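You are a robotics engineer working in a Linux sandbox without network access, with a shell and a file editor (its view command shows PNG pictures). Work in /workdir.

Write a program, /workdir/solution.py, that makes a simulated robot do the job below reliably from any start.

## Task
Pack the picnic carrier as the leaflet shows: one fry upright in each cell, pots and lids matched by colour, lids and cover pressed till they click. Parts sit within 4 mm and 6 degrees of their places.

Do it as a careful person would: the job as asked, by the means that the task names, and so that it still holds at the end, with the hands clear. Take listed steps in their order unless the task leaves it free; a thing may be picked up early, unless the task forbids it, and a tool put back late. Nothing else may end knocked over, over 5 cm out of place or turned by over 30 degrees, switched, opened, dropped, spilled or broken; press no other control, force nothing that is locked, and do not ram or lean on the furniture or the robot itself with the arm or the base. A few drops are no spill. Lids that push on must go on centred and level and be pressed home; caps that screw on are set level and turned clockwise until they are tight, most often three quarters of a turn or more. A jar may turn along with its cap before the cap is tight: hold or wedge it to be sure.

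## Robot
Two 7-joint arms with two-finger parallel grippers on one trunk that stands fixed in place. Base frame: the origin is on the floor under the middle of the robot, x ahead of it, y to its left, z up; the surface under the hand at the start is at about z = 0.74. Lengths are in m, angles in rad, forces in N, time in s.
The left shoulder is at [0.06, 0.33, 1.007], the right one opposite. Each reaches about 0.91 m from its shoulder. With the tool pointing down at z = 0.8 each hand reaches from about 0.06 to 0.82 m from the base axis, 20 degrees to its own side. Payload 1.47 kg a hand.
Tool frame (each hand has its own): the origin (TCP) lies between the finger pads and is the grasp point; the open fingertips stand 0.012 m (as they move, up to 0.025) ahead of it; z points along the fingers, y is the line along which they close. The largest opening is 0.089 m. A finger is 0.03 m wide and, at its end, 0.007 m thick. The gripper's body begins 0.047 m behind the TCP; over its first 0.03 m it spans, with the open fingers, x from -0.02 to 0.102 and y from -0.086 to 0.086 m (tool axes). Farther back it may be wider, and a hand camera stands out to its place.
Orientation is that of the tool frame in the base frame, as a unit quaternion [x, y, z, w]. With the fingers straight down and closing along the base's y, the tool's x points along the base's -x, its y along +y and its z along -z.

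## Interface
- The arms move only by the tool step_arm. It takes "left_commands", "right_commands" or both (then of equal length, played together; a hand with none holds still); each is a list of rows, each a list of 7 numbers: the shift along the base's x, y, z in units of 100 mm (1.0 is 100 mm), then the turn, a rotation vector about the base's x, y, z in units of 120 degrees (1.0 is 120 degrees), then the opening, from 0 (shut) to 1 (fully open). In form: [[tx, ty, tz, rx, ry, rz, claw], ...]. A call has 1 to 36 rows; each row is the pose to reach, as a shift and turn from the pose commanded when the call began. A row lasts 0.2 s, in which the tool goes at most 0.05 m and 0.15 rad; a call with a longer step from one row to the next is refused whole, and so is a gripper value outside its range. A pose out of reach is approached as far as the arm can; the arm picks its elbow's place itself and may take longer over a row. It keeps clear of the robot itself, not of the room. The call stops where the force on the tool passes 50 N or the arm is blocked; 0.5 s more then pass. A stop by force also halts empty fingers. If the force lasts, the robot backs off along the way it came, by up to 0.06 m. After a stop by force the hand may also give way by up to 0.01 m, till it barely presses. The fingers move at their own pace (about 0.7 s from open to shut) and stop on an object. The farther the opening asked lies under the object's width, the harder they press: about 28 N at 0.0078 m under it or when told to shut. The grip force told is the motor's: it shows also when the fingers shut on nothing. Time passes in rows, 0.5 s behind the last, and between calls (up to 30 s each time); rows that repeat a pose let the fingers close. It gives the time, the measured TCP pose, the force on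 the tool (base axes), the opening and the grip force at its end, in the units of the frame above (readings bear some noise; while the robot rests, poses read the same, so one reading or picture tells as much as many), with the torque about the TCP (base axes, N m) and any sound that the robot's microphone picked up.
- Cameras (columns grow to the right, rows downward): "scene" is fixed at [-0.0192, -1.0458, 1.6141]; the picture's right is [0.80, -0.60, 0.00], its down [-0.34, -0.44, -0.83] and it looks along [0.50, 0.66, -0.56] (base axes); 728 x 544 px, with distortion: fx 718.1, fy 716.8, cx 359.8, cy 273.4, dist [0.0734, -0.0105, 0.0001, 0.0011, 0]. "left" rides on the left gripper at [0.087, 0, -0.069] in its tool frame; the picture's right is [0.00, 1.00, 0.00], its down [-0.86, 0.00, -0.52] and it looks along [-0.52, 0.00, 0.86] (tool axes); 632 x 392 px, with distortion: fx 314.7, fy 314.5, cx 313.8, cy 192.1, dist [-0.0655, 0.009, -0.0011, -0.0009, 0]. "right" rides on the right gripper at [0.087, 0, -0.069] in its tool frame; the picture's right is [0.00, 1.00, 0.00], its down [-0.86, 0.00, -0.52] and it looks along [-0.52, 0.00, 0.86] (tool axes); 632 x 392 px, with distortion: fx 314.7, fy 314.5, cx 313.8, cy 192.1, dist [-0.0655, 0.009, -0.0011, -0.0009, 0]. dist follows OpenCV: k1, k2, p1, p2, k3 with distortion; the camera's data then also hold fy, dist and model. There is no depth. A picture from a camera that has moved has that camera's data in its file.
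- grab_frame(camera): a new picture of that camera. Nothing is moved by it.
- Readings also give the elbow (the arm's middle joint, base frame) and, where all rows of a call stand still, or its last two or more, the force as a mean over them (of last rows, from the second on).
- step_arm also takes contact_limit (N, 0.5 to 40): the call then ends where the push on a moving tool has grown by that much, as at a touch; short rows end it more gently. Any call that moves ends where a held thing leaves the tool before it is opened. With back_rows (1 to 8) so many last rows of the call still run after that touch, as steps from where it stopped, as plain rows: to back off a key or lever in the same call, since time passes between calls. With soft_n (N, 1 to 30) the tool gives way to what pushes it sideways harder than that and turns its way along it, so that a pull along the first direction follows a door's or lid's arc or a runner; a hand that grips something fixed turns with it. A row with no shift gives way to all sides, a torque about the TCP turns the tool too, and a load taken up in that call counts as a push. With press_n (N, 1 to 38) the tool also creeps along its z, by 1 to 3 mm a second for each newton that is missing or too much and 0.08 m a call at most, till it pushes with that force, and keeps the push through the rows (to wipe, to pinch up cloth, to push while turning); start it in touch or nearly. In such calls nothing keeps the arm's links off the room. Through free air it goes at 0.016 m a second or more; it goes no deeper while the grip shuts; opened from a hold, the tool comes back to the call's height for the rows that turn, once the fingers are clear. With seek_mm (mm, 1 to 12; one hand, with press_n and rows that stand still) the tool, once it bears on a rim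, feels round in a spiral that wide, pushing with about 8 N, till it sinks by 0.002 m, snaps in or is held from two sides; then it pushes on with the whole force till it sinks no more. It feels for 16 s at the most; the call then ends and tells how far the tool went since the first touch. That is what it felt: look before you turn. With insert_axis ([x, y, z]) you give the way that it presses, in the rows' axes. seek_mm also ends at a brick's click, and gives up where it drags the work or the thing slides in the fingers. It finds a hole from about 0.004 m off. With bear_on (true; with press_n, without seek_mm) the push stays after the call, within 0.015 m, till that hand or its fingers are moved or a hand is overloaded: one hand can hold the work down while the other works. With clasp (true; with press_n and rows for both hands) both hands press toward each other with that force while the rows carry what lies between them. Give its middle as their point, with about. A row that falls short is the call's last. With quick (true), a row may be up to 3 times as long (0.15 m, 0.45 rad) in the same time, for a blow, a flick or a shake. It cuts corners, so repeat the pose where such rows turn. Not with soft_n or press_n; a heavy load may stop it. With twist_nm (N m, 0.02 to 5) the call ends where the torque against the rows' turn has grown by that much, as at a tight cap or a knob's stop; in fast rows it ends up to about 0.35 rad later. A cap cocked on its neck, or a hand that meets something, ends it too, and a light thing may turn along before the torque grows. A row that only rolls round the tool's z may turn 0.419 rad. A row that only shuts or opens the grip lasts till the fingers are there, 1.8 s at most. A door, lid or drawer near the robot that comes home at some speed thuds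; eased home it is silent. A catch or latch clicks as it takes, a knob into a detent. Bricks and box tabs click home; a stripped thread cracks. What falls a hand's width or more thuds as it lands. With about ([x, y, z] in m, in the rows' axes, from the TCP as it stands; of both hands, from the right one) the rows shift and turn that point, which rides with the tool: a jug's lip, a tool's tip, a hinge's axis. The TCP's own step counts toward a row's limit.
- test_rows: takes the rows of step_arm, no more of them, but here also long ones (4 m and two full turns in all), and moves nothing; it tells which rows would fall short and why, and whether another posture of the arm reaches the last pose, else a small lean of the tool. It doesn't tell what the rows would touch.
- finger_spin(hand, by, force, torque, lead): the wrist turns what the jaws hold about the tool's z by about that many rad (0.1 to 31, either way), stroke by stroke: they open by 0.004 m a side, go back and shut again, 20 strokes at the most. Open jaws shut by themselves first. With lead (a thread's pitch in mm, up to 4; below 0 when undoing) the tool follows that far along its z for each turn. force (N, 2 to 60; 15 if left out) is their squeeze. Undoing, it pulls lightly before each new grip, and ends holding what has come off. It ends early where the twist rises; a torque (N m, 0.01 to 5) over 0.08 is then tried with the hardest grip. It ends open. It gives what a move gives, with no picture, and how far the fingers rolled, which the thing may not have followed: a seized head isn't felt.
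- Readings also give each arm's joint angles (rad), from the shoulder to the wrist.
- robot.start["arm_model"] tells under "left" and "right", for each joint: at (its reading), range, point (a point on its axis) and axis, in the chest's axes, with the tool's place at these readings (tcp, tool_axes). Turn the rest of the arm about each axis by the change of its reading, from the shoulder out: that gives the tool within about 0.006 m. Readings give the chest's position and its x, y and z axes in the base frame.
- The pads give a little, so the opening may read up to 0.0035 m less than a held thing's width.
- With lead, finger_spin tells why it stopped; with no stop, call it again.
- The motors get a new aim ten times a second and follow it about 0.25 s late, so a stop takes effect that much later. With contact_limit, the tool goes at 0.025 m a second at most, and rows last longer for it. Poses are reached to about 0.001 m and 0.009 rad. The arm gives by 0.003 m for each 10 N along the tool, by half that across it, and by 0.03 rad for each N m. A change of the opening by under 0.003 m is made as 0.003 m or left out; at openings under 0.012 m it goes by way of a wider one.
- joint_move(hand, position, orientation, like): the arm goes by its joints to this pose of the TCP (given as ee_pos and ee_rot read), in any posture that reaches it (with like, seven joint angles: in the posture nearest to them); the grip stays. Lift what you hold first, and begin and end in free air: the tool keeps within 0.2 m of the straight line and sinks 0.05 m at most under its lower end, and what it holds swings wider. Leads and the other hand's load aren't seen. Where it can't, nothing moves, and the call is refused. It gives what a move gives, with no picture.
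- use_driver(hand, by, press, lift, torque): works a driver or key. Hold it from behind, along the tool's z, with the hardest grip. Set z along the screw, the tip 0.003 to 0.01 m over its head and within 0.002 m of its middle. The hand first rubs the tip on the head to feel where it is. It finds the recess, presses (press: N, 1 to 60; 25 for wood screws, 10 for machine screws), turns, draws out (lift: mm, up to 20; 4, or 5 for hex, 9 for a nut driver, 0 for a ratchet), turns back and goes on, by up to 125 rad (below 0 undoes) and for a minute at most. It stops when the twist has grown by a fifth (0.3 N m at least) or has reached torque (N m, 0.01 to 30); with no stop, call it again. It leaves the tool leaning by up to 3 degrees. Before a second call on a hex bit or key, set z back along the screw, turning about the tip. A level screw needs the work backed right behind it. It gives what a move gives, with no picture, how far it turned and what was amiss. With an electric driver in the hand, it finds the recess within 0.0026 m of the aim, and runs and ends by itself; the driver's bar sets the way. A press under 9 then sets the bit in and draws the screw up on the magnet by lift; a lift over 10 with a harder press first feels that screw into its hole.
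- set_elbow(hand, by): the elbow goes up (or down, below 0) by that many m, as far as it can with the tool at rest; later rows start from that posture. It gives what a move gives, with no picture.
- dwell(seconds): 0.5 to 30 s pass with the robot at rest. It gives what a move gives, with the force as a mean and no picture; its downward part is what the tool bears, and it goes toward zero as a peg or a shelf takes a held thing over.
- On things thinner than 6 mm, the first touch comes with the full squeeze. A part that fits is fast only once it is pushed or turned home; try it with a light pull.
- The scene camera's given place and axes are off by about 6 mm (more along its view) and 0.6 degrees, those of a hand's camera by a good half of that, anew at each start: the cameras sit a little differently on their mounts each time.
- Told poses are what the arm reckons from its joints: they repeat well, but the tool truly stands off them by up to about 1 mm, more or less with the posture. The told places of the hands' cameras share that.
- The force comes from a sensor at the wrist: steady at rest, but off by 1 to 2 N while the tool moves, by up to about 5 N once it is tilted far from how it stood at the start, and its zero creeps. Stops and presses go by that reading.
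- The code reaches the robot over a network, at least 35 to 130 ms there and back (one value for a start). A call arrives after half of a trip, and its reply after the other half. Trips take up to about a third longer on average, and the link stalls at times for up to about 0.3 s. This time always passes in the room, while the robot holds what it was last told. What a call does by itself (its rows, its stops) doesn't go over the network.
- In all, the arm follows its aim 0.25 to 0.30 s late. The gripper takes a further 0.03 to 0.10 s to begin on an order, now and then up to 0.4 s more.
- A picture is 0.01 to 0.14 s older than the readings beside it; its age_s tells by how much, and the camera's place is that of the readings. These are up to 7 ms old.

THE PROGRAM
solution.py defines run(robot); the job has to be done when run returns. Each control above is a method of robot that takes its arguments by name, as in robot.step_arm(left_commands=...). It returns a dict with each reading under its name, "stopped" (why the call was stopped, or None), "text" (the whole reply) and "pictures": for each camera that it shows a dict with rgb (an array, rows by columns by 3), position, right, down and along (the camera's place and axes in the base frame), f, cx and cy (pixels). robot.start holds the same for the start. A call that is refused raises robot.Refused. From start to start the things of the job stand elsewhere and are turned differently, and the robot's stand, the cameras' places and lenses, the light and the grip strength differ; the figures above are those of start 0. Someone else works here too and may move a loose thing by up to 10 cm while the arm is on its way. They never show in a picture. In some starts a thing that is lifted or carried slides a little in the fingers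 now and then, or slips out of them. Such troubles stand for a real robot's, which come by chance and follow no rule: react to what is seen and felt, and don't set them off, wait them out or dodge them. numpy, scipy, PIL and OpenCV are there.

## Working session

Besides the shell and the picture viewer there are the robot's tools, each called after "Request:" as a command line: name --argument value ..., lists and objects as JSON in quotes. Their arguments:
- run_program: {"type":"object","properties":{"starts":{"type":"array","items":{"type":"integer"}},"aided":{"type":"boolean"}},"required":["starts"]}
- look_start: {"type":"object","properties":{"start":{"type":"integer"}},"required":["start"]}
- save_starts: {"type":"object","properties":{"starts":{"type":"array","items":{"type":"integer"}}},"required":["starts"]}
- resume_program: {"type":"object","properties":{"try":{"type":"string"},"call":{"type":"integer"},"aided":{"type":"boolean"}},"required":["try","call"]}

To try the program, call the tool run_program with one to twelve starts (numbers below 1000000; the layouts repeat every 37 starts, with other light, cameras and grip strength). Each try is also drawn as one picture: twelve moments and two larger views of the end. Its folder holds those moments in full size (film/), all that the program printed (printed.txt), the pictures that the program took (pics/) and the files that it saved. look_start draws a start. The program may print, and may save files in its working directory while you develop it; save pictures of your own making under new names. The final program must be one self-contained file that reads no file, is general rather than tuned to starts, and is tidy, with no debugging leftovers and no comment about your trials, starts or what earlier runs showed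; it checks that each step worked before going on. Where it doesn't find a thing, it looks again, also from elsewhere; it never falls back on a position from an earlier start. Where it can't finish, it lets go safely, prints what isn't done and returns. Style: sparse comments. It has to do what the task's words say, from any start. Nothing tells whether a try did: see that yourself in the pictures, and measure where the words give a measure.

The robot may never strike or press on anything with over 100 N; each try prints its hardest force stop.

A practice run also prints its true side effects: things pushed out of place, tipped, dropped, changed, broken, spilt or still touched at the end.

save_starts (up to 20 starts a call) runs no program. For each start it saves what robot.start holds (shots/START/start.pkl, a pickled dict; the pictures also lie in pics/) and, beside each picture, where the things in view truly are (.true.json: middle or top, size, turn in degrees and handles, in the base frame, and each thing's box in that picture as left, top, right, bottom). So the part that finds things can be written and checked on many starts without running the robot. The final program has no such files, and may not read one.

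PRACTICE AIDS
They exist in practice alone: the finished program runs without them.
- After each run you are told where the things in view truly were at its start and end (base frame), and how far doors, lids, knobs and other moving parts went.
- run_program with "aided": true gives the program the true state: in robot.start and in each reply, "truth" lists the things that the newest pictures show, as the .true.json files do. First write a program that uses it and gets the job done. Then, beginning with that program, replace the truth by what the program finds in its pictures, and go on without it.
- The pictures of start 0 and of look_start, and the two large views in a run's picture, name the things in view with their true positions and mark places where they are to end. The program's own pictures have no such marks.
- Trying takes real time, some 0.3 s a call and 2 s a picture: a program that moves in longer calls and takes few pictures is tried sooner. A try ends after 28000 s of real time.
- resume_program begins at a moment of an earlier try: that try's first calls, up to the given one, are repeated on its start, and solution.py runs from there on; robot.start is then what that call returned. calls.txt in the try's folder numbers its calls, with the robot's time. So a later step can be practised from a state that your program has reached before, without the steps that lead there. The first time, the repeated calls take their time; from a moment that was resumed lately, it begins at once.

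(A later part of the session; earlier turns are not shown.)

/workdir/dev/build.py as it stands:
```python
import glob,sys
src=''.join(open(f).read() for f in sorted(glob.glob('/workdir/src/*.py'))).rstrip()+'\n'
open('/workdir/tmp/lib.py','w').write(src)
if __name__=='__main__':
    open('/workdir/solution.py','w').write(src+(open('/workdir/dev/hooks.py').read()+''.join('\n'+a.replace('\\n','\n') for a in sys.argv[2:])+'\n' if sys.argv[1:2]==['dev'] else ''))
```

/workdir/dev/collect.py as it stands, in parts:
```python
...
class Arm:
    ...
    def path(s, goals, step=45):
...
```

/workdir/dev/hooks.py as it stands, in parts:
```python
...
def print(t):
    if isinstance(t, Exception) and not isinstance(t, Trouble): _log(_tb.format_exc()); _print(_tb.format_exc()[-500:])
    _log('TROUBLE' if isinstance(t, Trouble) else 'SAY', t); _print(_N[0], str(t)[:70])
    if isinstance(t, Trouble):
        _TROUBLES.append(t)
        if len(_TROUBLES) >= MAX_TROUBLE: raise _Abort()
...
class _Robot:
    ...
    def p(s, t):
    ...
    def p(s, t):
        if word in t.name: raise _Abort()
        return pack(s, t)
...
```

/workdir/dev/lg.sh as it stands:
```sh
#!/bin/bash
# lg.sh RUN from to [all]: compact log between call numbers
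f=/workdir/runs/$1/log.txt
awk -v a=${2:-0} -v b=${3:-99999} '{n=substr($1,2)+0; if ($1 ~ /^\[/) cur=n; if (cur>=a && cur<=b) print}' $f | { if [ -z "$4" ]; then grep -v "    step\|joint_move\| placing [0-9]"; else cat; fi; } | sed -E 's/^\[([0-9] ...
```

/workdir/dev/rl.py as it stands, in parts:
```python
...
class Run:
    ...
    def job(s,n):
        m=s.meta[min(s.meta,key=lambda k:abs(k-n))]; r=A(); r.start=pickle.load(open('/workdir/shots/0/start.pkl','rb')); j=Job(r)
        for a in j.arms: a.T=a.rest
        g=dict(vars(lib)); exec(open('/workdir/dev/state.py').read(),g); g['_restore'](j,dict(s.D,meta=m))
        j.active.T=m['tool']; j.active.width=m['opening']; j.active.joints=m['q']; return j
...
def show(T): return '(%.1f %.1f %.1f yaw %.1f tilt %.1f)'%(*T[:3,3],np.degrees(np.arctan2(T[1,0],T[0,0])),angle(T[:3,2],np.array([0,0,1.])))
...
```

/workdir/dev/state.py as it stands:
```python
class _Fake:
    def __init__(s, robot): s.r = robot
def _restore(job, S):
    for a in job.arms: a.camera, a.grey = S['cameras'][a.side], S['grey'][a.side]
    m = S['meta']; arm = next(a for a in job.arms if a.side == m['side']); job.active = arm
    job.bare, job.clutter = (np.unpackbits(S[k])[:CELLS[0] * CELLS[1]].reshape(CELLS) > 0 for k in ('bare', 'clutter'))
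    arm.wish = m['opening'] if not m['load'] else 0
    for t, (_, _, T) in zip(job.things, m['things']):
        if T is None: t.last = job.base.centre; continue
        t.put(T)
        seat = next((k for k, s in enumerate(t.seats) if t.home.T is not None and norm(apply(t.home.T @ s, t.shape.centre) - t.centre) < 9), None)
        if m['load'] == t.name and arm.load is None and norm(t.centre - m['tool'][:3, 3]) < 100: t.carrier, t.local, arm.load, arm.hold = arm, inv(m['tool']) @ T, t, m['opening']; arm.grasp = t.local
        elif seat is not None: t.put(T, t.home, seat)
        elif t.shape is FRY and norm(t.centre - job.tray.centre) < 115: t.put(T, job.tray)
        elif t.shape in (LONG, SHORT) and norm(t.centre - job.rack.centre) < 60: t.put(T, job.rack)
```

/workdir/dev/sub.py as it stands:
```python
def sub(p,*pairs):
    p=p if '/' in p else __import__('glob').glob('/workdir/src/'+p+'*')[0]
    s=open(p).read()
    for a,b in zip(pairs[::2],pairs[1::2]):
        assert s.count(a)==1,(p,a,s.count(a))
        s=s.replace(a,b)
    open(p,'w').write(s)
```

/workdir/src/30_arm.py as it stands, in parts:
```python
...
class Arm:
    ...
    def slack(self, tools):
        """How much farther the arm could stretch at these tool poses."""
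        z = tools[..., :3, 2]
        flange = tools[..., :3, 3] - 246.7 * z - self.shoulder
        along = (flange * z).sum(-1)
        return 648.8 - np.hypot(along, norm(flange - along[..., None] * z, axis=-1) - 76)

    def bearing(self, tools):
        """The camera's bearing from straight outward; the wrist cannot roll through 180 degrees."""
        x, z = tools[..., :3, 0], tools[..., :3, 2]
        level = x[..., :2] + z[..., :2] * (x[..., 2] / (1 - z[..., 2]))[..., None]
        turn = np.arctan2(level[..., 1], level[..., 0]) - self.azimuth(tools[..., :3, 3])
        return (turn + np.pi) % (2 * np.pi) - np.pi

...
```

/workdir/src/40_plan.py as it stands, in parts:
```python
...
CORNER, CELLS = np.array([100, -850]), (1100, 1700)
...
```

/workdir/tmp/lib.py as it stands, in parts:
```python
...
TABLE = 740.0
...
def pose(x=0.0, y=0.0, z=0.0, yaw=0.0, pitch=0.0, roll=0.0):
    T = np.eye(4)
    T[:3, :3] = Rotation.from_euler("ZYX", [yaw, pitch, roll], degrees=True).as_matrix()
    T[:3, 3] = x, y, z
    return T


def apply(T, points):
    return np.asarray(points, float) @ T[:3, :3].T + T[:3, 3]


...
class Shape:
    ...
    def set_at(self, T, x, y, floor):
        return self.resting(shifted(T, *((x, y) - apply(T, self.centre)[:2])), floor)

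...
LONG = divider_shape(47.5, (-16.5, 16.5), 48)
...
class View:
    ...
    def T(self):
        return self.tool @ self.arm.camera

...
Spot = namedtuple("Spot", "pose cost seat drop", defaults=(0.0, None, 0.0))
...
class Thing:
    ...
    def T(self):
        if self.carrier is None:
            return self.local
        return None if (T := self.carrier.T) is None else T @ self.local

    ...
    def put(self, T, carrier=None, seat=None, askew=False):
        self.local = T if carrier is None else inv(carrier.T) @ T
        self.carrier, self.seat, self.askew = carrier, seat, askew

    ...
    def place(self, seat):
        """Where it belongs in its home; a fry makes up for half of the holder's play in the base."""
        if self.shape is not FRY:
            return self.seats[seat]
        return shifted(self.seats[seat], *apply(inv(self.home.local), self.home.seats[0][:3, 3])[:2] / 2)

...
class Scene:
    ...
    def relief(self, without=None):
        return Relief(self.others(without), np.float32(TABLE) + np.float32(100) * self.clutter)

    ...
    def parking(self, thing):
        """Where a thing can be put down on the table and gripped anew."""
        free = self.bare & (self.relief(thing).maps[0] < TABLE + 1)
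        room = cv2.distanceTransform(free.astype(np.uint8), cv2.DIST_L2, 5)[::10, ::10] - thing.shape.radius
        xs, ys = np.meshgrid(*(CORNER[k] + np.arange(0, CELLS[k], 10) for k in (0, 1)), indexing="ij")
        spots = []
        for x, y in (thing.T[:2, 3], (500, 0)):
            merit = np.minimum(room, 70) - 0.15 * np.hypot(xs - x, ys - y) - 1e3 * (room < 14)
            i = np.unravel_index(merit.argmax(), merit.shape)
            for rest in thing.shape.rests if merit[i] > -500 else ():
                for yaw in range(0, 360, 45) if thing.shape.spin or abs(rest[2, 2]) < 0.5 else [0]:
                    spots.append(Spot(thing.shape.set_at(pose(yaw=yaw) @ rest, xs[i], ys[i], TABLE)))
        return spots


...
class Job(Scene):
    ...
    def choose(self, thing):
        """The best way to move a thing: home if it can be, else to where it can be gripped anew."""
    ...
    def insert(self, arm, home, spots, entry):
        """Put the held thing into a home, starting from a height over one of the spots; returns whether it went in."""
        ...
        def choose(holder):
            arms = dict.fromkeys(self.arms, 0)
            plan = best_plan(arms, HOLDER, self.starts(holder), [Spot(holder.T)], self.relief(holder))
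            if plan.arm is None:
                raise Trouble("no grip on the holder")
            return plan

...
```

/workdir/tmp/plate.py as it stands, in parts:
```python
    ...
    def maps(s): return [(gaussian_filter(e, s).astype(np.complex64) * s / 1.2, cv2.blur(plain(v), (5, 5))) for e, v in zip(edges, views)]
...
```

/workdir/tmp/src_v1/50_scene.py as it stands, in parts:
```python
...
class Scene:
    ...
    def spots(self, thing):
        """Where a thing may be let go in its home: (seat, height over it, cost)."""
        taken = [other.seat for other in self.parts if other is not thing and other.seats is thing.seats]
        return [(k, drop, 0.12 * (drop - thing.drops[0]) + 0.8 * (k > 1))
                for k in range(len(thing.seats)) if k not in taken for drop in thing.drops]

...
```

```bash
cd /workdir && W=150 dev/lg.sh 046_start377 436 810 | grep -v "refit FRY\|refit BASE\|refit TRAY\|test:" | cut -c1-150 | head -120
```

```text
445 refit RACK q 0.61 d [0.5 0 0.1] 
445 search LONG 3 12 q 0.29 (794.7 26.1 741.6 yaw 63.6 tilt 90.0)
445 search LONG 3 20 q 0.38 (514.7 74.7 775.2 yaw -89.9 tilt 137.6)
475 refit RACK q 0.59 d [-0.4 0 0] 
475 search LONG 8 12 q 0.30 (844.4 40.5 741.6 yaw -12.7 tilt 90.0)
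475 search LONG 8 20 q 0.38 (504.7 -55.5 785.7 yaw -89.7 tilt 153.1)
485 refit RACK q 0.70 d [-0.4 -0.3 0] 
485 search LONG 3 12 q 0.25 (808.9 47.7 741.6 yaw -9.9 tilt 90.0)
485 search LONG 3 20 q 0.34 (741.8 -14.1 795.6 yaw 87.2 tilt 146.7)
485 TROUBLE the long divider is not to be seen
486 RECOVER long divider
495 refit RACK q 0.58 d [0.3 0.1 0] 
495 search LONG 3 12 q 0.31 (794.1 25.6 741.6 yaw 64.5 tilt 90.0)
495 search LONG 3 20 q 0.40 (514.7 3.1 775.2 yaw 90.2 tilt 137.2)
523 refit RACK q 0.50 d [-0.6 -1.4 0] r [0 0 0.3] 
523 search RACK 8 4 q 0.51 (795.1 102.0 740.1 yaw -100.5 tilt 0.0)
523 search LONG 8 12 q 0.29 (831.0 44.6 741.7 yaw -10.8 tilt 90.0)
523 search LONG 8 20 q 0.31 (501.7 30.1 783.2 yaw 89.9 tilt 154.2)
533 refit RACK q 0.67 d [0.8 1 0] 
533 search LONG 3 12 q 0.35 (793.3 23.7 741.5 yaw 66.7 tilt 90.0)
533 search LONG 3 20 q 0.33 (742.8 -40.2 805.5 yaw 92.2 tilt 161.4)
533 TROUBLE the long divider is not to be seen
537 RECOVER long divider
547 refit RACK q 0.50 d [1.6 0 0] 
547 search RACK 3 4 q 0.42 (797.1 101.2 740.1 yaw -100.1 tilt 0.0)
547 search LONG 3 12 q 0.30 (844.8 40.7 741.9 yaw -11.0 tilt 90.0)
547 search LONG 3 20 q 0.40 (519.1 -121.0 770.9 yaw -90.1 tilt 132.5)
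576 refit RACK q 0.59 d [-1.3 0.1 0] 
576 search LONG 8 12 q 0.42 (791.8 20.4 741.5 yaw 73.8 tilt 90.0)
576 search LONG 8 20 q 0.37 (505.6 -19.7 781.5 yaw 90.9 tilt 152.2)
586 refit RACK q 0.67 d [-0.3 -0.2 0] 
586 search LONG 3 12 q 0.33 (793.6 23.1 741.6 yaw 67.0 tilt 90.0)
586 search LONG 3 20 q 0.44 (788.6 28.5 803.5 yaw 79.6 tilt 161.8)
586 TROUBLE the long divider is not to be seen
590 RECOVER long divider
600 refit RACK q 0.55 d [1 0.2 0] 
600 search LONG 3 12 q 0.29 (811.3 47.3 741.7 yaw -11.1 tilt 90.0)
600 search LONG 3 20 q 0.36 (514.7 -66.6 775.3 yaw 89.0 tilt 139.5)
629 refit RACK q 0.57 d [-1.1 0.6 0] 
629 search LONG 8 12 q 0.42 (790.9 19.2 741.5 yaw 73.3 tilt 90.0)
629 search LONG 8 20 q 0.30 (503.6 -32.3 787.2 yaw -91.4 tilt 153.4)
639 refit RACK q 0.70 d [0.2 -0.7 -0.1] 
639 search LONG 3 12 q 0.27 (808.0 47.5 741.6 yaw -9.5 tilt 90.0)
639 search LONG 3 20 q 0.46 (794.7 46.5 752.2 yaw -100.8 tilt 149.1)
639 RECOVERED (794.7 46.5 752.2 yaw -100.8 tilt 149.1)
639 DRAG long divider (794.7 46.5 752.2 yaw -100.8 tilt 149.1)
642 descend short 82.9
643 TROUBLE no grip on the long divider
644 RECOVER long divider
655 refit RACK q 0.31 d [2.2 6.4 0.1] r [0 0 -3.1] 
655 search RACK 3 4 q 0.60 (770.0 113.8 740.1 yaw -103.8 tilt 0.0)
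655 search LONG 3 12 q 0.32 (773.5 61.5 741.8 yaw -14.2 tilt 90.0)
655 search LONG 3 20 q 0.74 (762.2 59.5 756.4 yaw -103.8 tilt 90.2)
655 RECOVERED (762.2 59.5 755.7 yaw -103.7 tilt 90.0)
655 plan right cost 17.0 w 50 pick[6.0 lean 47 bear 49 slack 8 open 65] place[1.1 lean 30 bear -6 slack 285 open 59 seat None drop 0.0] PARK (610.0 -2
663 refit LONG q 0.84 d [1.6 0.4 0] 
663 refit LONG q 0.84 d [0 0 0] 
663 plan right cost 16.5 w 50 pick[6.3 lean 47 bear 49 slack 6 open 65] place[1.2 lean 30 bear -6 slack 285 open 59 seat None drop 0.0] PARK (610.0 -2
666 descend short 1.0
667 descend short -0.3
669 took w 49.9 q [0.3 1.4 0.1 0.6 0.9 0.9 -1.5]
673 descend short 5.0
674 plan left cost 33.0 w 50 pick[4.7 lean -30 bear -131 slack 5 open 65] place[16.0 lean 60 bear 3 slack 133 open 59 seat None drop 0.0] PARK (802.9 
682 plan left cost 36.2 w 50 pick[8.7 lean -30 bear -131 slack 5 open 65] place[16.0 lean 60 bear 3 slack 133 open 59 seat None drop 0.0] PARK (802.9 
684 plan left cost 40.2 w 50 pick[12.7 lean -30 bear -131 slack 5 open 65] place[16.0 lean 60 bear 3 slack 133 open 59 seat None drop 0.0] PARK (802.9
686 plan right cost 10.0 w 50 pick[0.1 lean 0 bear -6 slack 170 open 65] place[0.2 lean 0 bear -51 slack 170 open 59 seat None drop 0.0] PARK (627.7 -
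691 refit LONG q 0.68 d [1.1 0.3 0] r [0 0 -0.3] 
691 refit LONG q 0.69 d [0.1 0 0] 
691 plan right cost 10.0 w 50 pick[0.0 lean 0 bear -7 slack 168 open 65] place[1.0 lean 0 bear 129 slack 173 open 59 seat None drop 0.0] PARK (592.3 -
694 descend short -0.4
695 descend short 4.1
697 took w 49.9 q [-0.3 0.6 0.5 1.9 -0.4 0.7 0.4]
700 descend short 3.9
701 plan right cost 9.7 w 50 pick[0.5 lean 0 bear -51 slack 170 open 65] place[0.2 lean 0 bear 41 slack 172 open 59 seat None drop 0.0] PARK (627.7 -3
708 refit LONG q 0.75 d [0.3 0.1 0] 
708 refit LONG q 0.75 d [0 0 -0] 
708 plan right cost 9.4 w 50 pick[0.0 lean 0 bear -51 slack 170 open 65] place[0.4 lean 0 bear 86 slack 173 open 59 seat None drop 0.0] PARK (635.0 -2
711 descend short -0.1
712 descend short 4.4
714 took w 49.9 q [-0.1 0.6 0.2 1.9 -0.2 0.7 1]
717 descend short 3.9
718 plan right cost 9.4 w 50 pick[0.0 lean 0 bear 86 slack 173 open 65] place[0.4 lean 0 bear -49 slack 152 open 59 seat None drop 0.0] PARK (612.3 -3
723 refit LONG q 0.67 d [0.5 0.7 0] 
723 refit LONG q 0.71 d [0 -0.5 0] 
723 plan right cost 9.0 w 50 pick[0.0 lean 0 bear 86 slack 173 open 65] place[0.0 lean 0 bear 84 slack 172 open 59 seat None drop 0.0] PARK (635.0 -27
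726 descend short -0.2
727 descend short 3.9
729 took w 49.9 q [-0.5 0.7 0.6 1.9 -0.5 0.8 -1.2]
732 descend short 4.0
733 plan right cost 9.2 w 50 pick[0.0 lean 0 bear 84 slack 172 open 65] place[0.2 lean 0 bear -6 slack 173 open 59 seat None drop 0.0] PARK (610.0 -29
738 refit LONG q 0.79 d [0.5 0.1 0] 
738 refit LONG q 0.79 d [0 0 -0] 
738 plan right cost 9.4 w 50 pick[0.0 lean 0 bear 84 slack 171 open 65] place[0.4 lean 0 bear -51 slack 143 open 59 seat None drop 0.0] PARK (622.3 -2
741 descend short -0.0
742 descend short 4.2
744 took w 49.9 q [-0.4 0.7 0.6 1.9 -0.5 0.8 -1.1]
747 descend short 4.0
748 plan right cost 10.3 w 50 pick[1.2 lean 0 bear 129 slack 143 open 65] place[0.1 lean 0 bear -6 slack 170 open 59 seat None drop 0.0] PARK (610.0 -
754 refit LONG q 0.82 d [0.8 0.2 0] 
754 refit LONG q 0.82 d [0 0 -0] 
754 plan right cost 9.8 w 50 pick[0.7 lean 0 bear 129 slack 142 open 65] place[0.1 lean 0 bear 86 slack 163 open 59 seat None drop 0.0] PARK (595.0 -2
757 descend short -0.3
758 descend short 3.9
760 took w 49.9 q [-0.4 0.8 0.6 1.7 -0.6 0.9 -1.9]
763 descend short 3.6
764 plan right cost 9.5 w 50 pick[0.0 lean 0 bear 86 slack 163 open 65] place[0.5 lean 0 bear -94 slack 173 open 59 seat None drop 0.0] PARK (635.0 -2
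767 plan right cost 9.2 w 50 pick[0.0 lean 0 bear 86 slack 163 open 65] place[0.2 lean 0 bear -6 slack 170 open 59 seat None drop 0.0] PARK (610.0 -24
771 refit LONG q 0.79 d [1.2 0.3 0] 
771 refit LONG q 0.79 d [0 0 -0] 
771 plan right cost 9.1 w 50 pick[0.0 lean 0 bear 86 slack 162 open 65] place[0.1 lean 0 bear 39 slack 170 open 59 seat None drop 0.0] PARK (592.3 -25
774 descend short 0.2
775 descend short 4.1
777 took w 49.9 q [-0.4 0.7 0.5 1.8 -0.4 0.7 -1.2]
779 TROUBLE the long divider left the fingers
780 RECOVER long divider
790 search LONG 3 12 q 0.80 (590.8 -258.8 741.5 yaw 55.6 tilt 90.0)
790 search LONG 3 20 q 0.83 (591.0 -258.8 742.5 yaw 55.4 tilt 90.9)
790 RECOVERED (590.8 -258.8 741.5 yaw 55.6 tilt 90.0)
790 plan right cost 9.6 w 50 pick[0.4 lean 0 bear 49 slack 169 open 65] place[0.2 lean 0 bear -6 slack 170 open 59 seat None drop 0.0] PARK (610.0 -24
795 refit LONG q 0.73 d [0.4 -0.4 0] r [0 0 -0.3] 
```

```bash
cd /workdir && sed -n 120,191p src/40_plan.py; cat > tmp/t1.py <<'E'
import sys; sys.path[:0]=['dev','tmp']
from rl import *
R=Run('046_start377')
j=R.job(691); thing=j.long
free = j.bare & (j.relief(thing).maps[0] < TABLE + 1)
room = cv2.distanceTransform(free.astype(np.uint8), cv2.DIST_L2, 5)
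im=np.clip(room*3,0,255).astype(np.uint8); im=cv2.cvtColor(im,cv2.COLOR_GRAY2BGR); im[room>68]=(0,200,0); im[(room>45)&(room<=68)]=(0,150,200)
print(CORNER,CELLS)
cv2.imwrite('tmp/o.png',im[::-1,::-1][::2,::2])
E
python tmp/t1.py
```

```text
def variants(shape, spots):
    """The spots in all the turns that look alike."""
    return [spot._replace(pose=spot.pose @ twin) for spot in spots for twin in shape.twins]


def carried(T, spots):
    return [spot._replace(pose=T @ spot.pose) for spot in spots]


class Stops:
    """The tool poses at which grips meet a thing at one of several spots; they keep clear of its shape, if given."""

    def __init__(self, arm, shape, grips, spots, relief, gaps):
        self.shape, self.width, self.spots, self.relief, self.gaps = shape, grips.width, spots, relief, gaps
        poses = np.array([spot.pose for spot in spots]).reshape(-1, 4, 4)
        self.grip, self.spot = np.nonzero(grips.tools[:, :3, 2] @ poses[:, 2, :3].T < -0.48)
        self.tools = poses[self.spot] @ grips.tools[self.grip]
        self.costs = arm.strain(self.tools) + np.array([spot.cost for spot in spots])[self.spot]
        self.costs += 0.15 * abs(arm.bearing(self.tools) - arm.bearing(arm.T))
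        for cloud, margin in zip(hand(round(self.width), 99), (0, 5)):
            fine = np.isfinite(self.costs)
            self.costs[fine] += np.where(relief.rise(self.tools[fine], cloud, margin) > -1.5 - margin, np.inf, 0)
        self.bounds = np.full(len(grips.tools), np.inf)
        np.minimum.at(self.bounds, self.grip, self.costs)

    def crowding(self, T, at, opening):
        fingers, body = hand(round(opening))
        fingers = np.vstack([fingers, hand(round(self.width), 2)[0]])
        if self.relief.rise(T, fingers, 0) > -1.5 or self.relief.rise(T, body, 5) > -5:
            return np.inf
        whole = np.vstack([*hand(round(opening), 2), hand(round(self.width) + 3, 2)[0] + (0, 0, 1.5)])
        above = T[:3, 3] + 1e6 * (at[:3, 2] if at[2, 2] > 0.9 else UP)
        if self.shape and self.shape.hides(at, apply(T, whole), above, clear=True).any():
            return np.inf
        return np.dot([self.relief.rise(T, fingers, 2) > -1.5, self.relief.rise(T, fingers, 5) > -1.5,
                       self.relief.rise(T, body, 12) > -12], [2, 0.6, 1.2])

    def best(self, grip):
        best = Stop(np.inf, None, None, None)
        for i in sorted(np.nonzero((self.grip == grip) & np.isfinite(self.costs))[0], key=self.costs.__getitem__):
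            for k, spare in enumerate(self.gaps):
                if self.costs[i] + k < best.cost:
                    opening, spot = float(np.clip(self.width + spare, 13 * (spare > 0), SPAN)), self.spots[self.spot[i]]
                    cost = self.costs[i] + k + self.crowding(self.tools[i], spot.pose, opening)
                    best = Stop(cost, self.tools[i], opening, spot) if cost < best.cost else best
        return best


WIDE, NARROW = (15, 9, 5), (9, 5)


def best_plan(arms, shape, starts, goals, relief):
    """The best way to take a shape at one of the starts to one of the goals; arms maps each arm to a cost."""
    trials, best = [], Plan(np.inf, None, None, None, None)
    goals = variants(shape, goals)
    for arm, grips in product(arms, grips_of(shape)):
        pick = Stops(arm, shape, grips, starts, relief, WIDE)
        usable = np.nonzero(np.isfinite(pick.bounds))[0]
        held = Grips(grips.width, grips.tools[usable], None)
        place = Stops(arm, None if shape is COVER else shape, held, goals, relief, NARROW)
        trials += [(cost + pick.bounds[g] + place.bounds[k], cost, arm, pick, g, place, k)
                   for k, (g, cost) in enumerate(zip(usable, grips.costs[usable] + arms[arm]))]
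    for bound, cost, arm, pick, g, place, k in sorted(trials, key=lambda t: t[0])[:1200]:
        if bound >= best.cost:
            break
        last = place.best(k)
        first = pick.best(g) if cost + pick.bounds[g] + last.cost < best.cost else None
        if first and cost + first.cost + last.cost < best.cost:
            best = Plan(cost + first.cost + last.cost, arm, pick.width, first, last)
    return best


[ 100 -850] (1100, 1700)
```

View /workdir/tmp/o.png

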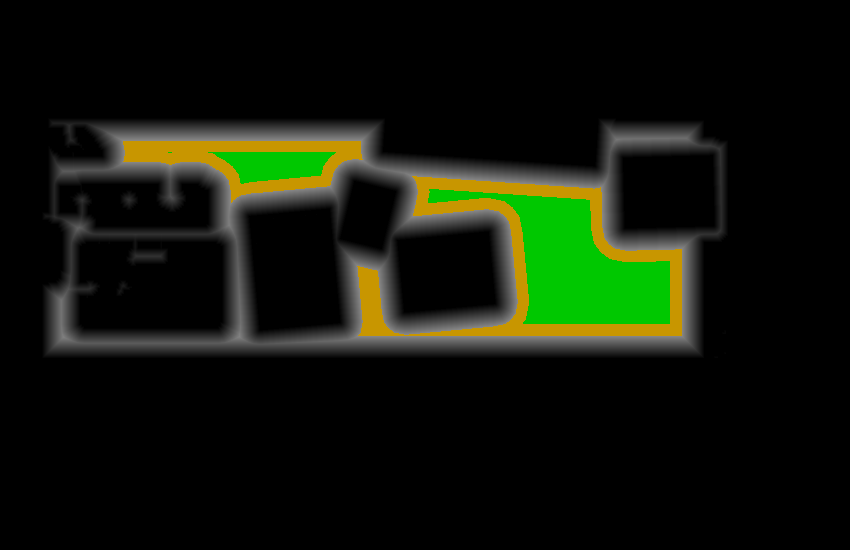

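```bash
cd /workdir && python - <<'E'
import sys; sys.path.insert(0,'dev')
from sub import sub
sub('50','''        """Where a thing can be put down on the table and gripped anew."""''','''        """Where a thing can be put down and gripped anew: in the open near it, or where both hands get to."""''',
'''        for x, y in (thing.T[:2, 3], (500, 0)):
            merit = np.minimum(room, 70) - 0.15 * np.hypot(xs - x, ys - y) - 1e3 * (room < 14)
''','''        for x, y, pull, least in (*thing.T[:2, 3], 0.15, 14), (500, 0, 0.15, 14), (550, 0, 0.6, 5):
            merit = np.minimum(room, 70) - pull * np.hypot(xs - x, ys - y) - 1e3 * (room < least)
''')
E
python dev/build.py dev >/dev/null; cat > tmp/t1.py <<'E'
import sys,time; sys.path[:0]=['dev','tmp']
from rl import *
R=Run('046_start377')
for n in 663,691:
    j=R.job(n); thing=j.long
    print(sorted({tuple(apply(s.pose,LONG.centre)[:2].round()) for s in j.parking(thing)}))
    t=time.time(); p=j.choose(thing); print(p.arm.side,round(p.cost,1),show(p.place.spot.pose),round(time.time()-t,1))
    thing.put(p.place.spot.pose); p=j.choose(thing); print('  then',p.arm.side,round(p.cost,1),show(p.place.spot.pose),p.arm.slack(p.pick.tool),np.degrees(p.arm.bearing(p.pick.tool)))
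E
python tmp/t1.py; sed -n 1,110p src/30_arm.py
```

```text
[(np.float64(550.0), np.float64(100.0)), (np.float64(610.0), np.float64(-270.0)), (np.float64(750.0), np.float64(-250.0))]
right 16.1 (532.3 117.7 741.5 yaw 45.0 tilt 90.0) 0.8
  then left 28.1 (802.9 79.9 793.6 yaw -165.6 tilt 90.0) 213.69072072777357 -107.49651252974044
[(np.float64(550.0), np.float64(100.0)), (np.float64(610.0), np.float64(-270.0))]
left 33.0 (802.9 79.9 793.6 yaw -165.6 tilt 90.0) 0.3
  then left 24.9 (802.9 79.9 793.6 yaw -165.6 tilt 90.0) 81.43166710953062 3.0368116756946697
# ---------------------------------------------------------------- arms

def tool(x, y, z, yaw, lean=0.0):
    """A tool pose with the camera toward yaw, leaning so that the camera rises."""
    return pose(x, y, z, yaw, -lean) @ pose(roll=180)


class Arm:
    POSTURE = np.array([-0.2, -0.7, 0, 2.4, 0, 1.5, -0.2])
    BENT_BACK = np.array([-0.25, -0.3, 0, 2.4, 0, -0.4, 0])

    def __init__(self, robot, side):
        self.robot, self.side, self.sign = robot, side, 1 if side == "left" else -1
        self.model, self.chest = robot.start["arm_model"][side], np.array(robot.start["chest position"]) * 1000
        self.shoulder, self.rest = self.chest + (60, 330 * self.sign, 0), tool(330, 400 * self.sign, 1060, 0)
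        self.grey, self.shunned = None, []
        self.wish, self.hold, self.clicks = SPAN, 0.0, 0
        self.load = self.grasp = self.origin = None
        self.read(robot.start)
        self.aim = self.T
        self.camera = inv(self.T) @ camera_pose(robot.start["pictures"][side])

    def read(self, reply):
        def get(key):
            return np.array(reply[f"{self.side}_{key}"], float)

        self.T = pose(*get("ee_pos") * 1000)
        self.T[:3, :3] = Rotation.from_quat(get("ee_rot")).as_matrix()
        self.width, self.joints = float(get("opening")) * 1000, get("joint angles")
        self.stopped, self.force = reply.get("stopped") or "", get("wrist_force")
        self.clicks += any(line.startswith("heard") and ("snap" in line or "click" in line)
                           for line in reply.get("text", "").splitlines())
        if self.load and self.width < 0.45 * self.hold:
            thing, self.load = self.load, None
            thing.lose()
            self.aim = self.T
            raise Trouble(f"the {thing.name} left the fingers")

    def look(self, haze=0.0):
        self.read(self.robot.dwell(seconds=0.5))
        return View(self.robot.grab_frame(camera=self.side)["pictures"][self.side], self, haze)

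    def azimuth(self, points):
        return np.arctan2(points[..., 1] - self.shoulder[1], points[..., 0] - self.shoulder[0])

    def slack(self, tools):
        """How much farther the arm could stretch at these tool poses."""
        z = tools[..., :3, 2]
        flange = tools[..., :3, 3] - 246.7 * z - self.shoulder
        along = (flange * z).sum(-1)
        return 648.8 - np.hypot(along, norm(flange - along[..., None] * z, axis=-1) - 76)

    def bearing(self, tools):
        """The camera's bearing from straight outward; the wrist cannot roll through 180 degrees."""
        x, z = tools[..., :3, 0], tools[..., :3, 2]
        level = x[..., :2] + z[..., :2] * (x[..., 2] / (1 - z[..., 2]))[..., None]
        turn = np.arctan2(level[..., 1], level[..., 0]) - self.azimuth(tools[..., :3, 3])
        return (turn + np.pi) % (2 * np.pi) - np.pi

    def strain(self, tools):
        """How awkward tool poses are; infinite where they are out of reach."""
        slack = np.minimum(self.slack(tools), self.slack(pose(z=45) @ tools) + 4)
        bearing, lean = np.degrees(abs(self.bearing(tools))), np.degrees(np.arccos(np.clip(-tools[:, 2, 2], -1, 1)))
        cost = (lean / 30) ** 2 + (np.maximum(bearing - 100, 0) / 35) ** 2
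        cost += (np.maximum(30 - slack, 0) / 15) ** 2 + (np.maximum(slack - 340, 0) / 50) ** 2
        failures = sum((norm(tools[:, :3, 3] - T[:3, 3], axis=1) < 70)
                       & (norm(tools[:, :3, :3] - T[:3, :3], axis=(1, 2)) < 0.6) for T in self.shunned)
        fine = (slack > 5) & (slack < 430) & (bearing < 150) & (abs(tools[:, 2, 1]) < 0.55) & (failures < 3)
        return np.where(fine, cost + 4 * failures, np.inf)

    def within_reach(self, T, slack=6):
        inward = -np.array([np.cos(self.azimuth(T[:3, 3])), np.sin(self.azimuth(T[:3, 3]))])
        for _ in range(4):
            T = shifted(T, *inward * max(slack - self.slack(T), 0))
        return T

    def coordinates(self, T):
        """Place, swing of the tool from straight down, and unwound yaw."""
        axis, bearing = np.cross((0, 0, -1), T[:3, 2]), self.bearing(T)
        if T is self.T and abs(bearing) > 2.7:
            bearing += 2 * np.pi * round((self.sign * self.joints[6] - bearing) / (2 * np.pi))
        swing = axis[:2] / max(norm(axis), 1e-9) * np.arctan2(norm(axis), -T[2, 2])
        return np.r_[T[:3, 3], swing, bearing + self.azimuth(T[:3, 3])]

    @staticmethod
    def posed(c):
        T = tool(*c[:3], np.degrees(c[5]))
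        T[:3, :3] = rot([c[3], c[4], 0]) @ T[:3, :3]
        return T

    def steps(self, poses, step, turn=0.13):
        """The way through the poses in steps no longer than given."""
        way = [self.coordinates(self.T)]
        for goal in map(self.coordinates, poses):
            change = goal - way[-1]
            count = int(max(norm(change[:3]) / step, (norm(change[3:5]) + abs(change[5])) / turn)) + 1
            way += list(np.linspace(way[-1], goal, count + 1)[1:])
        return [self.posed(c) for c in way[1:]]

    def commands(self, poses):
        rows = [[*(T - self.aim)[:3, 3] / 100, *rotvec(T @ inv(self.aim)) / np.radians(120), self.wish / SPAN]
                for T in poses]
        return {f"{self.side}_commands": np.array(rows).tolist()}

    def can(self, *poses):
        """Whether the arm could go through the poses."""
        ways = (self.steps(poses, 40 * k, 0.13 * k) for k in range(1, 30))
        way = next(way for way in ways if len(way) <= 36)
        try:
            return "short" not in self.robot.test_rows(**self.commands(way))["text"]
```

```bash
cd /workdir && python - <<'E'
import sys; sys.path.insert(0,'dev')
from sub import sub
sub('50','''                    spots.append(Spot(thing.shape.set_at(pose(yaw=yaw) @ rest, xs[i], ys[i], TABLE)))
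''','''                    T = thing.shape.set_at(pose(yaw=yaw) @ rest, xs[i], ys[i], TABLE)
                    spots.append(Spot(T, 3 * (room[i] < 14)))
''')
E
python dev/res.py 046_start377 663 'MAX_TROUBLE=9' 'UNTIL("short")'
```

```text
resume at call 662 right None
```

Request:
resume_program --try "046_start377" --call 662

```text
start 377: the program ran to its end; ended at 2110 s after 310 calls; force stops 0; side effects: pc long is still touched; picture: runs/047_start377/film.png
truly, at the start (base frame, m): carrier base middle [0.698, -0.093, 0.754], turned -85.0 degrees; mayonnaise pot middle [0.761, -0.34, 0.761], turned -102.0 degrees; horseradish pot middle [0.645, -0.376, 0.761], turned -102.0 degrees; mustard pot middle [0.665, -0.239, 0.761], turned -139.0 degrees; ice pack middle [0.627, 0.048, 0.771], turned -2.0 degrees; parmesan shaker middle [0.573, -0.174, 0.773], turned -28.0 degrees; fry holder middle [0.545, -0.052, 0.765], turned -102.0 degrees; long divider middle [0.825, 0.096, 0.771], turned -100.0 degrees; short divider middle [0.786, 0.103, 0.771], turned -100.0 degrees; short divider middle [0.746, 0.11, 0.771], turned -100.0 degrees; zucchini fry middle [0.605, 0.298, 0.762], turned -82.0 degrees; zucchini fry middle [0.609, 0.257, 0.762], turned -89.0 degrees; zucchini fry middle [0.613, 0.207, 0.762], turned -83.0 degrees; zucchini fry middle [0.712, 0.311, 0.762], turned -87.0 degrees; zucchini fry middle [0.717, 0.261, 0.762], turned -81.0 degrees; zucchini fry middle [0.72, 0.218, 0.762], turned -85.0 degrees
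truly, at the end (base frame, m): carrier base middle [0.656, -0.043, 0.754], turned -85.0 degrees; mayonnaise pot middle [0.688, 0.015, 0.767], turned -127.0 degrees; horseradish pot middle [0.694, -0.039, 0.767], turned -81.0 degrees; mustard pot middle [0.699, -0.094, 0.767], turned -134.0 degrees; ice pack middle [0.659, -0.096, 0.777], turned -85.0 degrees; parmesan shaker middle [0.622, -0.1, 0.779], turned -20.0 degrees; fry holder middle [0.625, -0.015, 0.771], turned 95.0 degrees; long divider middle [0.787, 0.118, 0.793], turned 167.0 degrees; short divider middle [0.749, 0.118, 0.771], turned -103.0 degrees; short divider middle [0.711, 0.127, 0.771], turned -103.0 degrees; zucchini fry middle [0.605, 0.298, 0.762], turned -82.0 degrees; zucchini fry middle [0.609, 0.257, 0.762], turned -89.0 degrees; zucchini fry middle [0.613, 0.207, 0.762], turned -83.0 degrees; zucchini fry middle [0.712, 0.311, 0.762], turned -87.0 degrees; zucchini fry middle [0.717, 0.261, 0.762], turned -81.0 degrees; zucchini fry middle [0.72, 0.218, 0.762], turned -85.0 degrees
729 no grip on the long divider
761 the grip on the long divider missed
793 the grip on the long divider missed
820 no grip on the long divider
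855 the grip on the long divider missed
870 no grip on the long divider
902 the grip on the long divider missed
957 the long divider is not where it was
972 no grip on the long divider
```

```bash
cd /workdir && W=200 dev/lg.sh 047_start377 660 800 | grep -v "refit FRY\|refit BASE\|refit TRAY" | cut -c1-200 | head -80
```

```text
662 DRAWN base (655.9 -42.9 740.0 yaw -84.6 tilt 0.0)
662 PACK long divider (762.2 59.5 755.7 yaw -103.7 tilt 90.0)
662 plan right cost 16.2 w 50 pick[5.9 lean 47 bear 49 slack 8 open 65] place[1.2 lean 30 bear -6 slack 285 open 59 seat None drop 0.0] PARK (610.0 -245.0 741.5 yaw 0.0 tilt 90.0)
665 refit LONG q 0.89 d [1.6 0.4 0] 
665 refit LONG q 0.89 d [0 0 0] 
665 plan right cost 16.5 w 50 pick[6.2 lean 47 bear 49 slack 6 open 65] place[1.2 lean 30 bear -6 slack 285 open 59 seat None drop 0.0] PARK (610.0 -245.0 741.5 yaw 0.0 tilt 90.0)
668 descend short 0.1
669 descend short 0.3
671 took w 49.9 q [0.3 1.4 0.1 0.6 0.9 0.9 -1.5]
675 descend short 4.6
676 plan left cost 33.0 w 50 pick[4.7 lean -30 bear -131 slack 5 open 65] place[16.0 lean 60 bear 3 slack 133 open 59 seat None drop 0.0] PARK (802.9 79.9 793.6 yaw -165.6 tilt 90.0)
680 test: left hand would fall short: row 13, 14, 15, 16, 17, 18, 19, 20, 21, 22, 23, 24, 25, 26, 27, 28, 29, 30, 31 (row 13: joint 7 at its end (1 is at the shoulder); short by 0.006 m and 0.576 rad;
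681 test: left hand would fall short: row 25, 26, 27, 28, 29, 30, 31, 32 (row 25: joint 7 at its end (1 is at the shoulder); short by 0.003 m and 0.576 rad; another posture of the arm reaches the last
681 plan left cost 36.2 w 50 pick[8.7 lean -30 bear -131 slack 5 open 65] place[16.0 lean 60 bear 3 slack 133 open 59 seat None drop 0.0] PARK (802.9 79.9 793.6 yaw -165.6 tilt 90.0)
682 test: left hand would fall short: row 13, 14, 15, 16, 17, 18, 19, 20, 21, 22, 23, 24, 25, 26, 27, 28, 29, 30, 31 (row 13: joint 7 at its end (1 is at the shoulder); short by 0.006 m and 0.576 rad;
683 test: left hand would fall short: row 25, 26, 27, 28, 29, 30, 31, 32 (row 25: joint 7 at its end (1 is at the shoulder); short by 0.003 m and 0.576 rad; another posture of the arm reaches the last
683 plan left cost 40.2 w 50 pick[12.7 lean -30 bear -131 slack 5 open 65] place[16.0 lean 60 bear 3 slack 133 open 59 seat None drop 0.0] PARK (802.9 79.9 793.6 yaw -165.6 tilt 90.0)
684 test: left hand would fall short: row 13, 14, 15, 16, 17, 18, 19, 20, 21, 22, 23, 24, 25, 26, 27, 28, 29, 30, 31 (row 13: joint 7 at its end (1 is at the shoulder); short by 0.006 m and 0.576 rad;
685 test: left hand would fall short: row 25, 26, 27, 28, 29, 30, 31, 32 (row 25: joint 7 at its end (1 is at the shoulder); short by 0.003 m and 0.576 rad; another posture of the arm reaches the last
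685 plan right cost 12.9 w 50 pick[0.0 lean 0 bear -6 slack 170 open 65] place[3.0 lean 0 bear 4 slack 71 open 59 seat None drop 0.0] PARK (532.3 117.7 741.5 yaw 45.0 tilt 90.0)
690 refit LONG q 0.73 d [0.7 0 0] r [0 0 -0.3] 
690 refit LONG q 0.72 d [0 0 -0] 
690 plan right cost 12.0 w 50 pick[0.0 lean 0 bear -7 slack 169 open 65] place[3.0 lean 0 bear 4 slack 71 open 59 seat None drop 0.0] PARK (532.3 117.7 741.5 yaw 45.0 tilt 90.0)
693 descend short 0.6
694 descend short 4.3
696 took w 49.9 q [0 0.6 0.1 1.9 -0.1 0.7 0.2]
700 descend short 4.2
701 plan left cost 28.1 w 50 pick[1.3 lean -30 bear -108 slack 214 open 65] place[16.0 lean 60 bear 3 slack 130 open 59 seat None drop 0.0] PARK (802.9 79.9 793.6 yaw -165.6 tilt 90.0)
708 refit LONG q 0.68 d [-0.5 -0.3 0] r [0 0 -0.6] 
708 refit LONG q 0.68 d [0 0 0] 
708 plan left cost 27.4 w 50 pick[1.1 lean -30 bear -108 slack 216 open 65] place[16.3 lean 60 bear 3 slack 130 open 59 seat None drop 0.0] PARK (802.9 79.9 793.6 yaw -165.6 tilt 90.0)
711 descend short 0.2
712 descend short 3.8
714 took w 49.9 q [0.7 0.5 -0.1 2 -0.8 0.7 -1.1]
720 grip LONG q 0.29 d [-1.2 0.1 -0.6] r [0 1.3 0.1] 
720 grip LONG q 0.59 d [-1.4 0 3] r [0 3.7 0] 
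720 refit RACK q 0.80 d [0 0 -0.1] 
722 descend short 4.2
723 insert True
723 DRAG long divider (802.8 79.9 793.4 yaw 162.6 tilt 90.0)
728 descend short 60.2
729 TROUBLE no grip on the long divider
730 RECOVER long divider
740 refit RACK q 0.39 d [-5.8 2.7 0] r [0 0 1.2] 
740 search RACK 3 4 q 0.66 (744.1 121.0 740.0 yaw -102.6 tilt 0.0)
740 search LONG 3 12 q 0.25 (661.6 125.7 741.5 yaw -174.8 tilt 90.0)
740 search LONG 3 20 q 0.46 (773.7 88.1 793.8 yaw -16.1 tilt 90.3)
740 RECOVERED (773.7 88.1 793.8 yaw -16.1 tilt 90.3)
740 plan left cost 24.9 w 50 pick[1.6 lean 35 bear 4 slack 128 open 65] place[13.3 lean 30 bear 4 slack 108 open 59 seat None drop 0.0] PARK (777.6 87.9 793.5 yaw 90.9 tilt 90.0)
754 refit RACK q 0.72 d [-0.3 0.1 0] 
754 refit LONG q 0.48 d [0.1 0.1 -0.1] 
754 refit LONG q 0.48 d [0 0 -0] 
754 plan left cost 24.3 w 50 pick[1.3 lean 35 bear 4 slack 128 open 65] place[13.0 lean 30 bear 4 slack 108 open 59 seat None drop 0.0] PARK (777.3 87.9 793.5 yaw 124.6 tilt 90.0)
757 descend short 0.5
758 descend short -0.3
761 TROUBLE the grip on the long divider missed
762 RECOVER long divider
772 refit RACK q 0.70 d [0.1 -0.2 0] 
772 search LONG 3 12 q 0.28 (650.0 124.3 741.6 yaw -174.8 tilt 90.0)
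772 search LONG 3 20 q 0.45 (773.8 88.4 793.8 yaw -14.5 tilt 90.2)
772 RECOVERED (773.8 88.4 793.8 yaw -14.5 tilt 90.2)
772 plan left cost 24.9 w 50 pick[1.6 lean 35 bear 5 slack 128 open 65] place[13.3 lean 30 bear 4 slack 108 open 59 seat None drop 0.0] PARK (777.4 87.7 793.5 yaw 112.3 tilt 90.0)
786 refit RACK q 0.70 d [0.2 0.1 0] 
786 refit LONG q 0.47 d [0.1 -0.2 -0.5] r [-0.4 -0.1 -0.1] 
786 refit LONG q 0.47 d [0 0 -0] 
786 plan left cost 24.3 w 50 pick[1.3 lean 35 bear 5 slack 128 open 65] place[13.0 lean 30 bear 4 slack 108 open 59 seat None drop 0.0] PARK (777.6 87.8 793.5 yaw 136.4 tilt 90.0)
789 descend short 0.2
790 descend short -0.1
793 TROUBLE the grip on the long divider missed
794 RECOVER long divider
```

```bash
cd /workdir
python dev/build.py dev 'MAX_TROUBLE=14'; awk 'length>120' src/*.py
```

```text
(no output)
```

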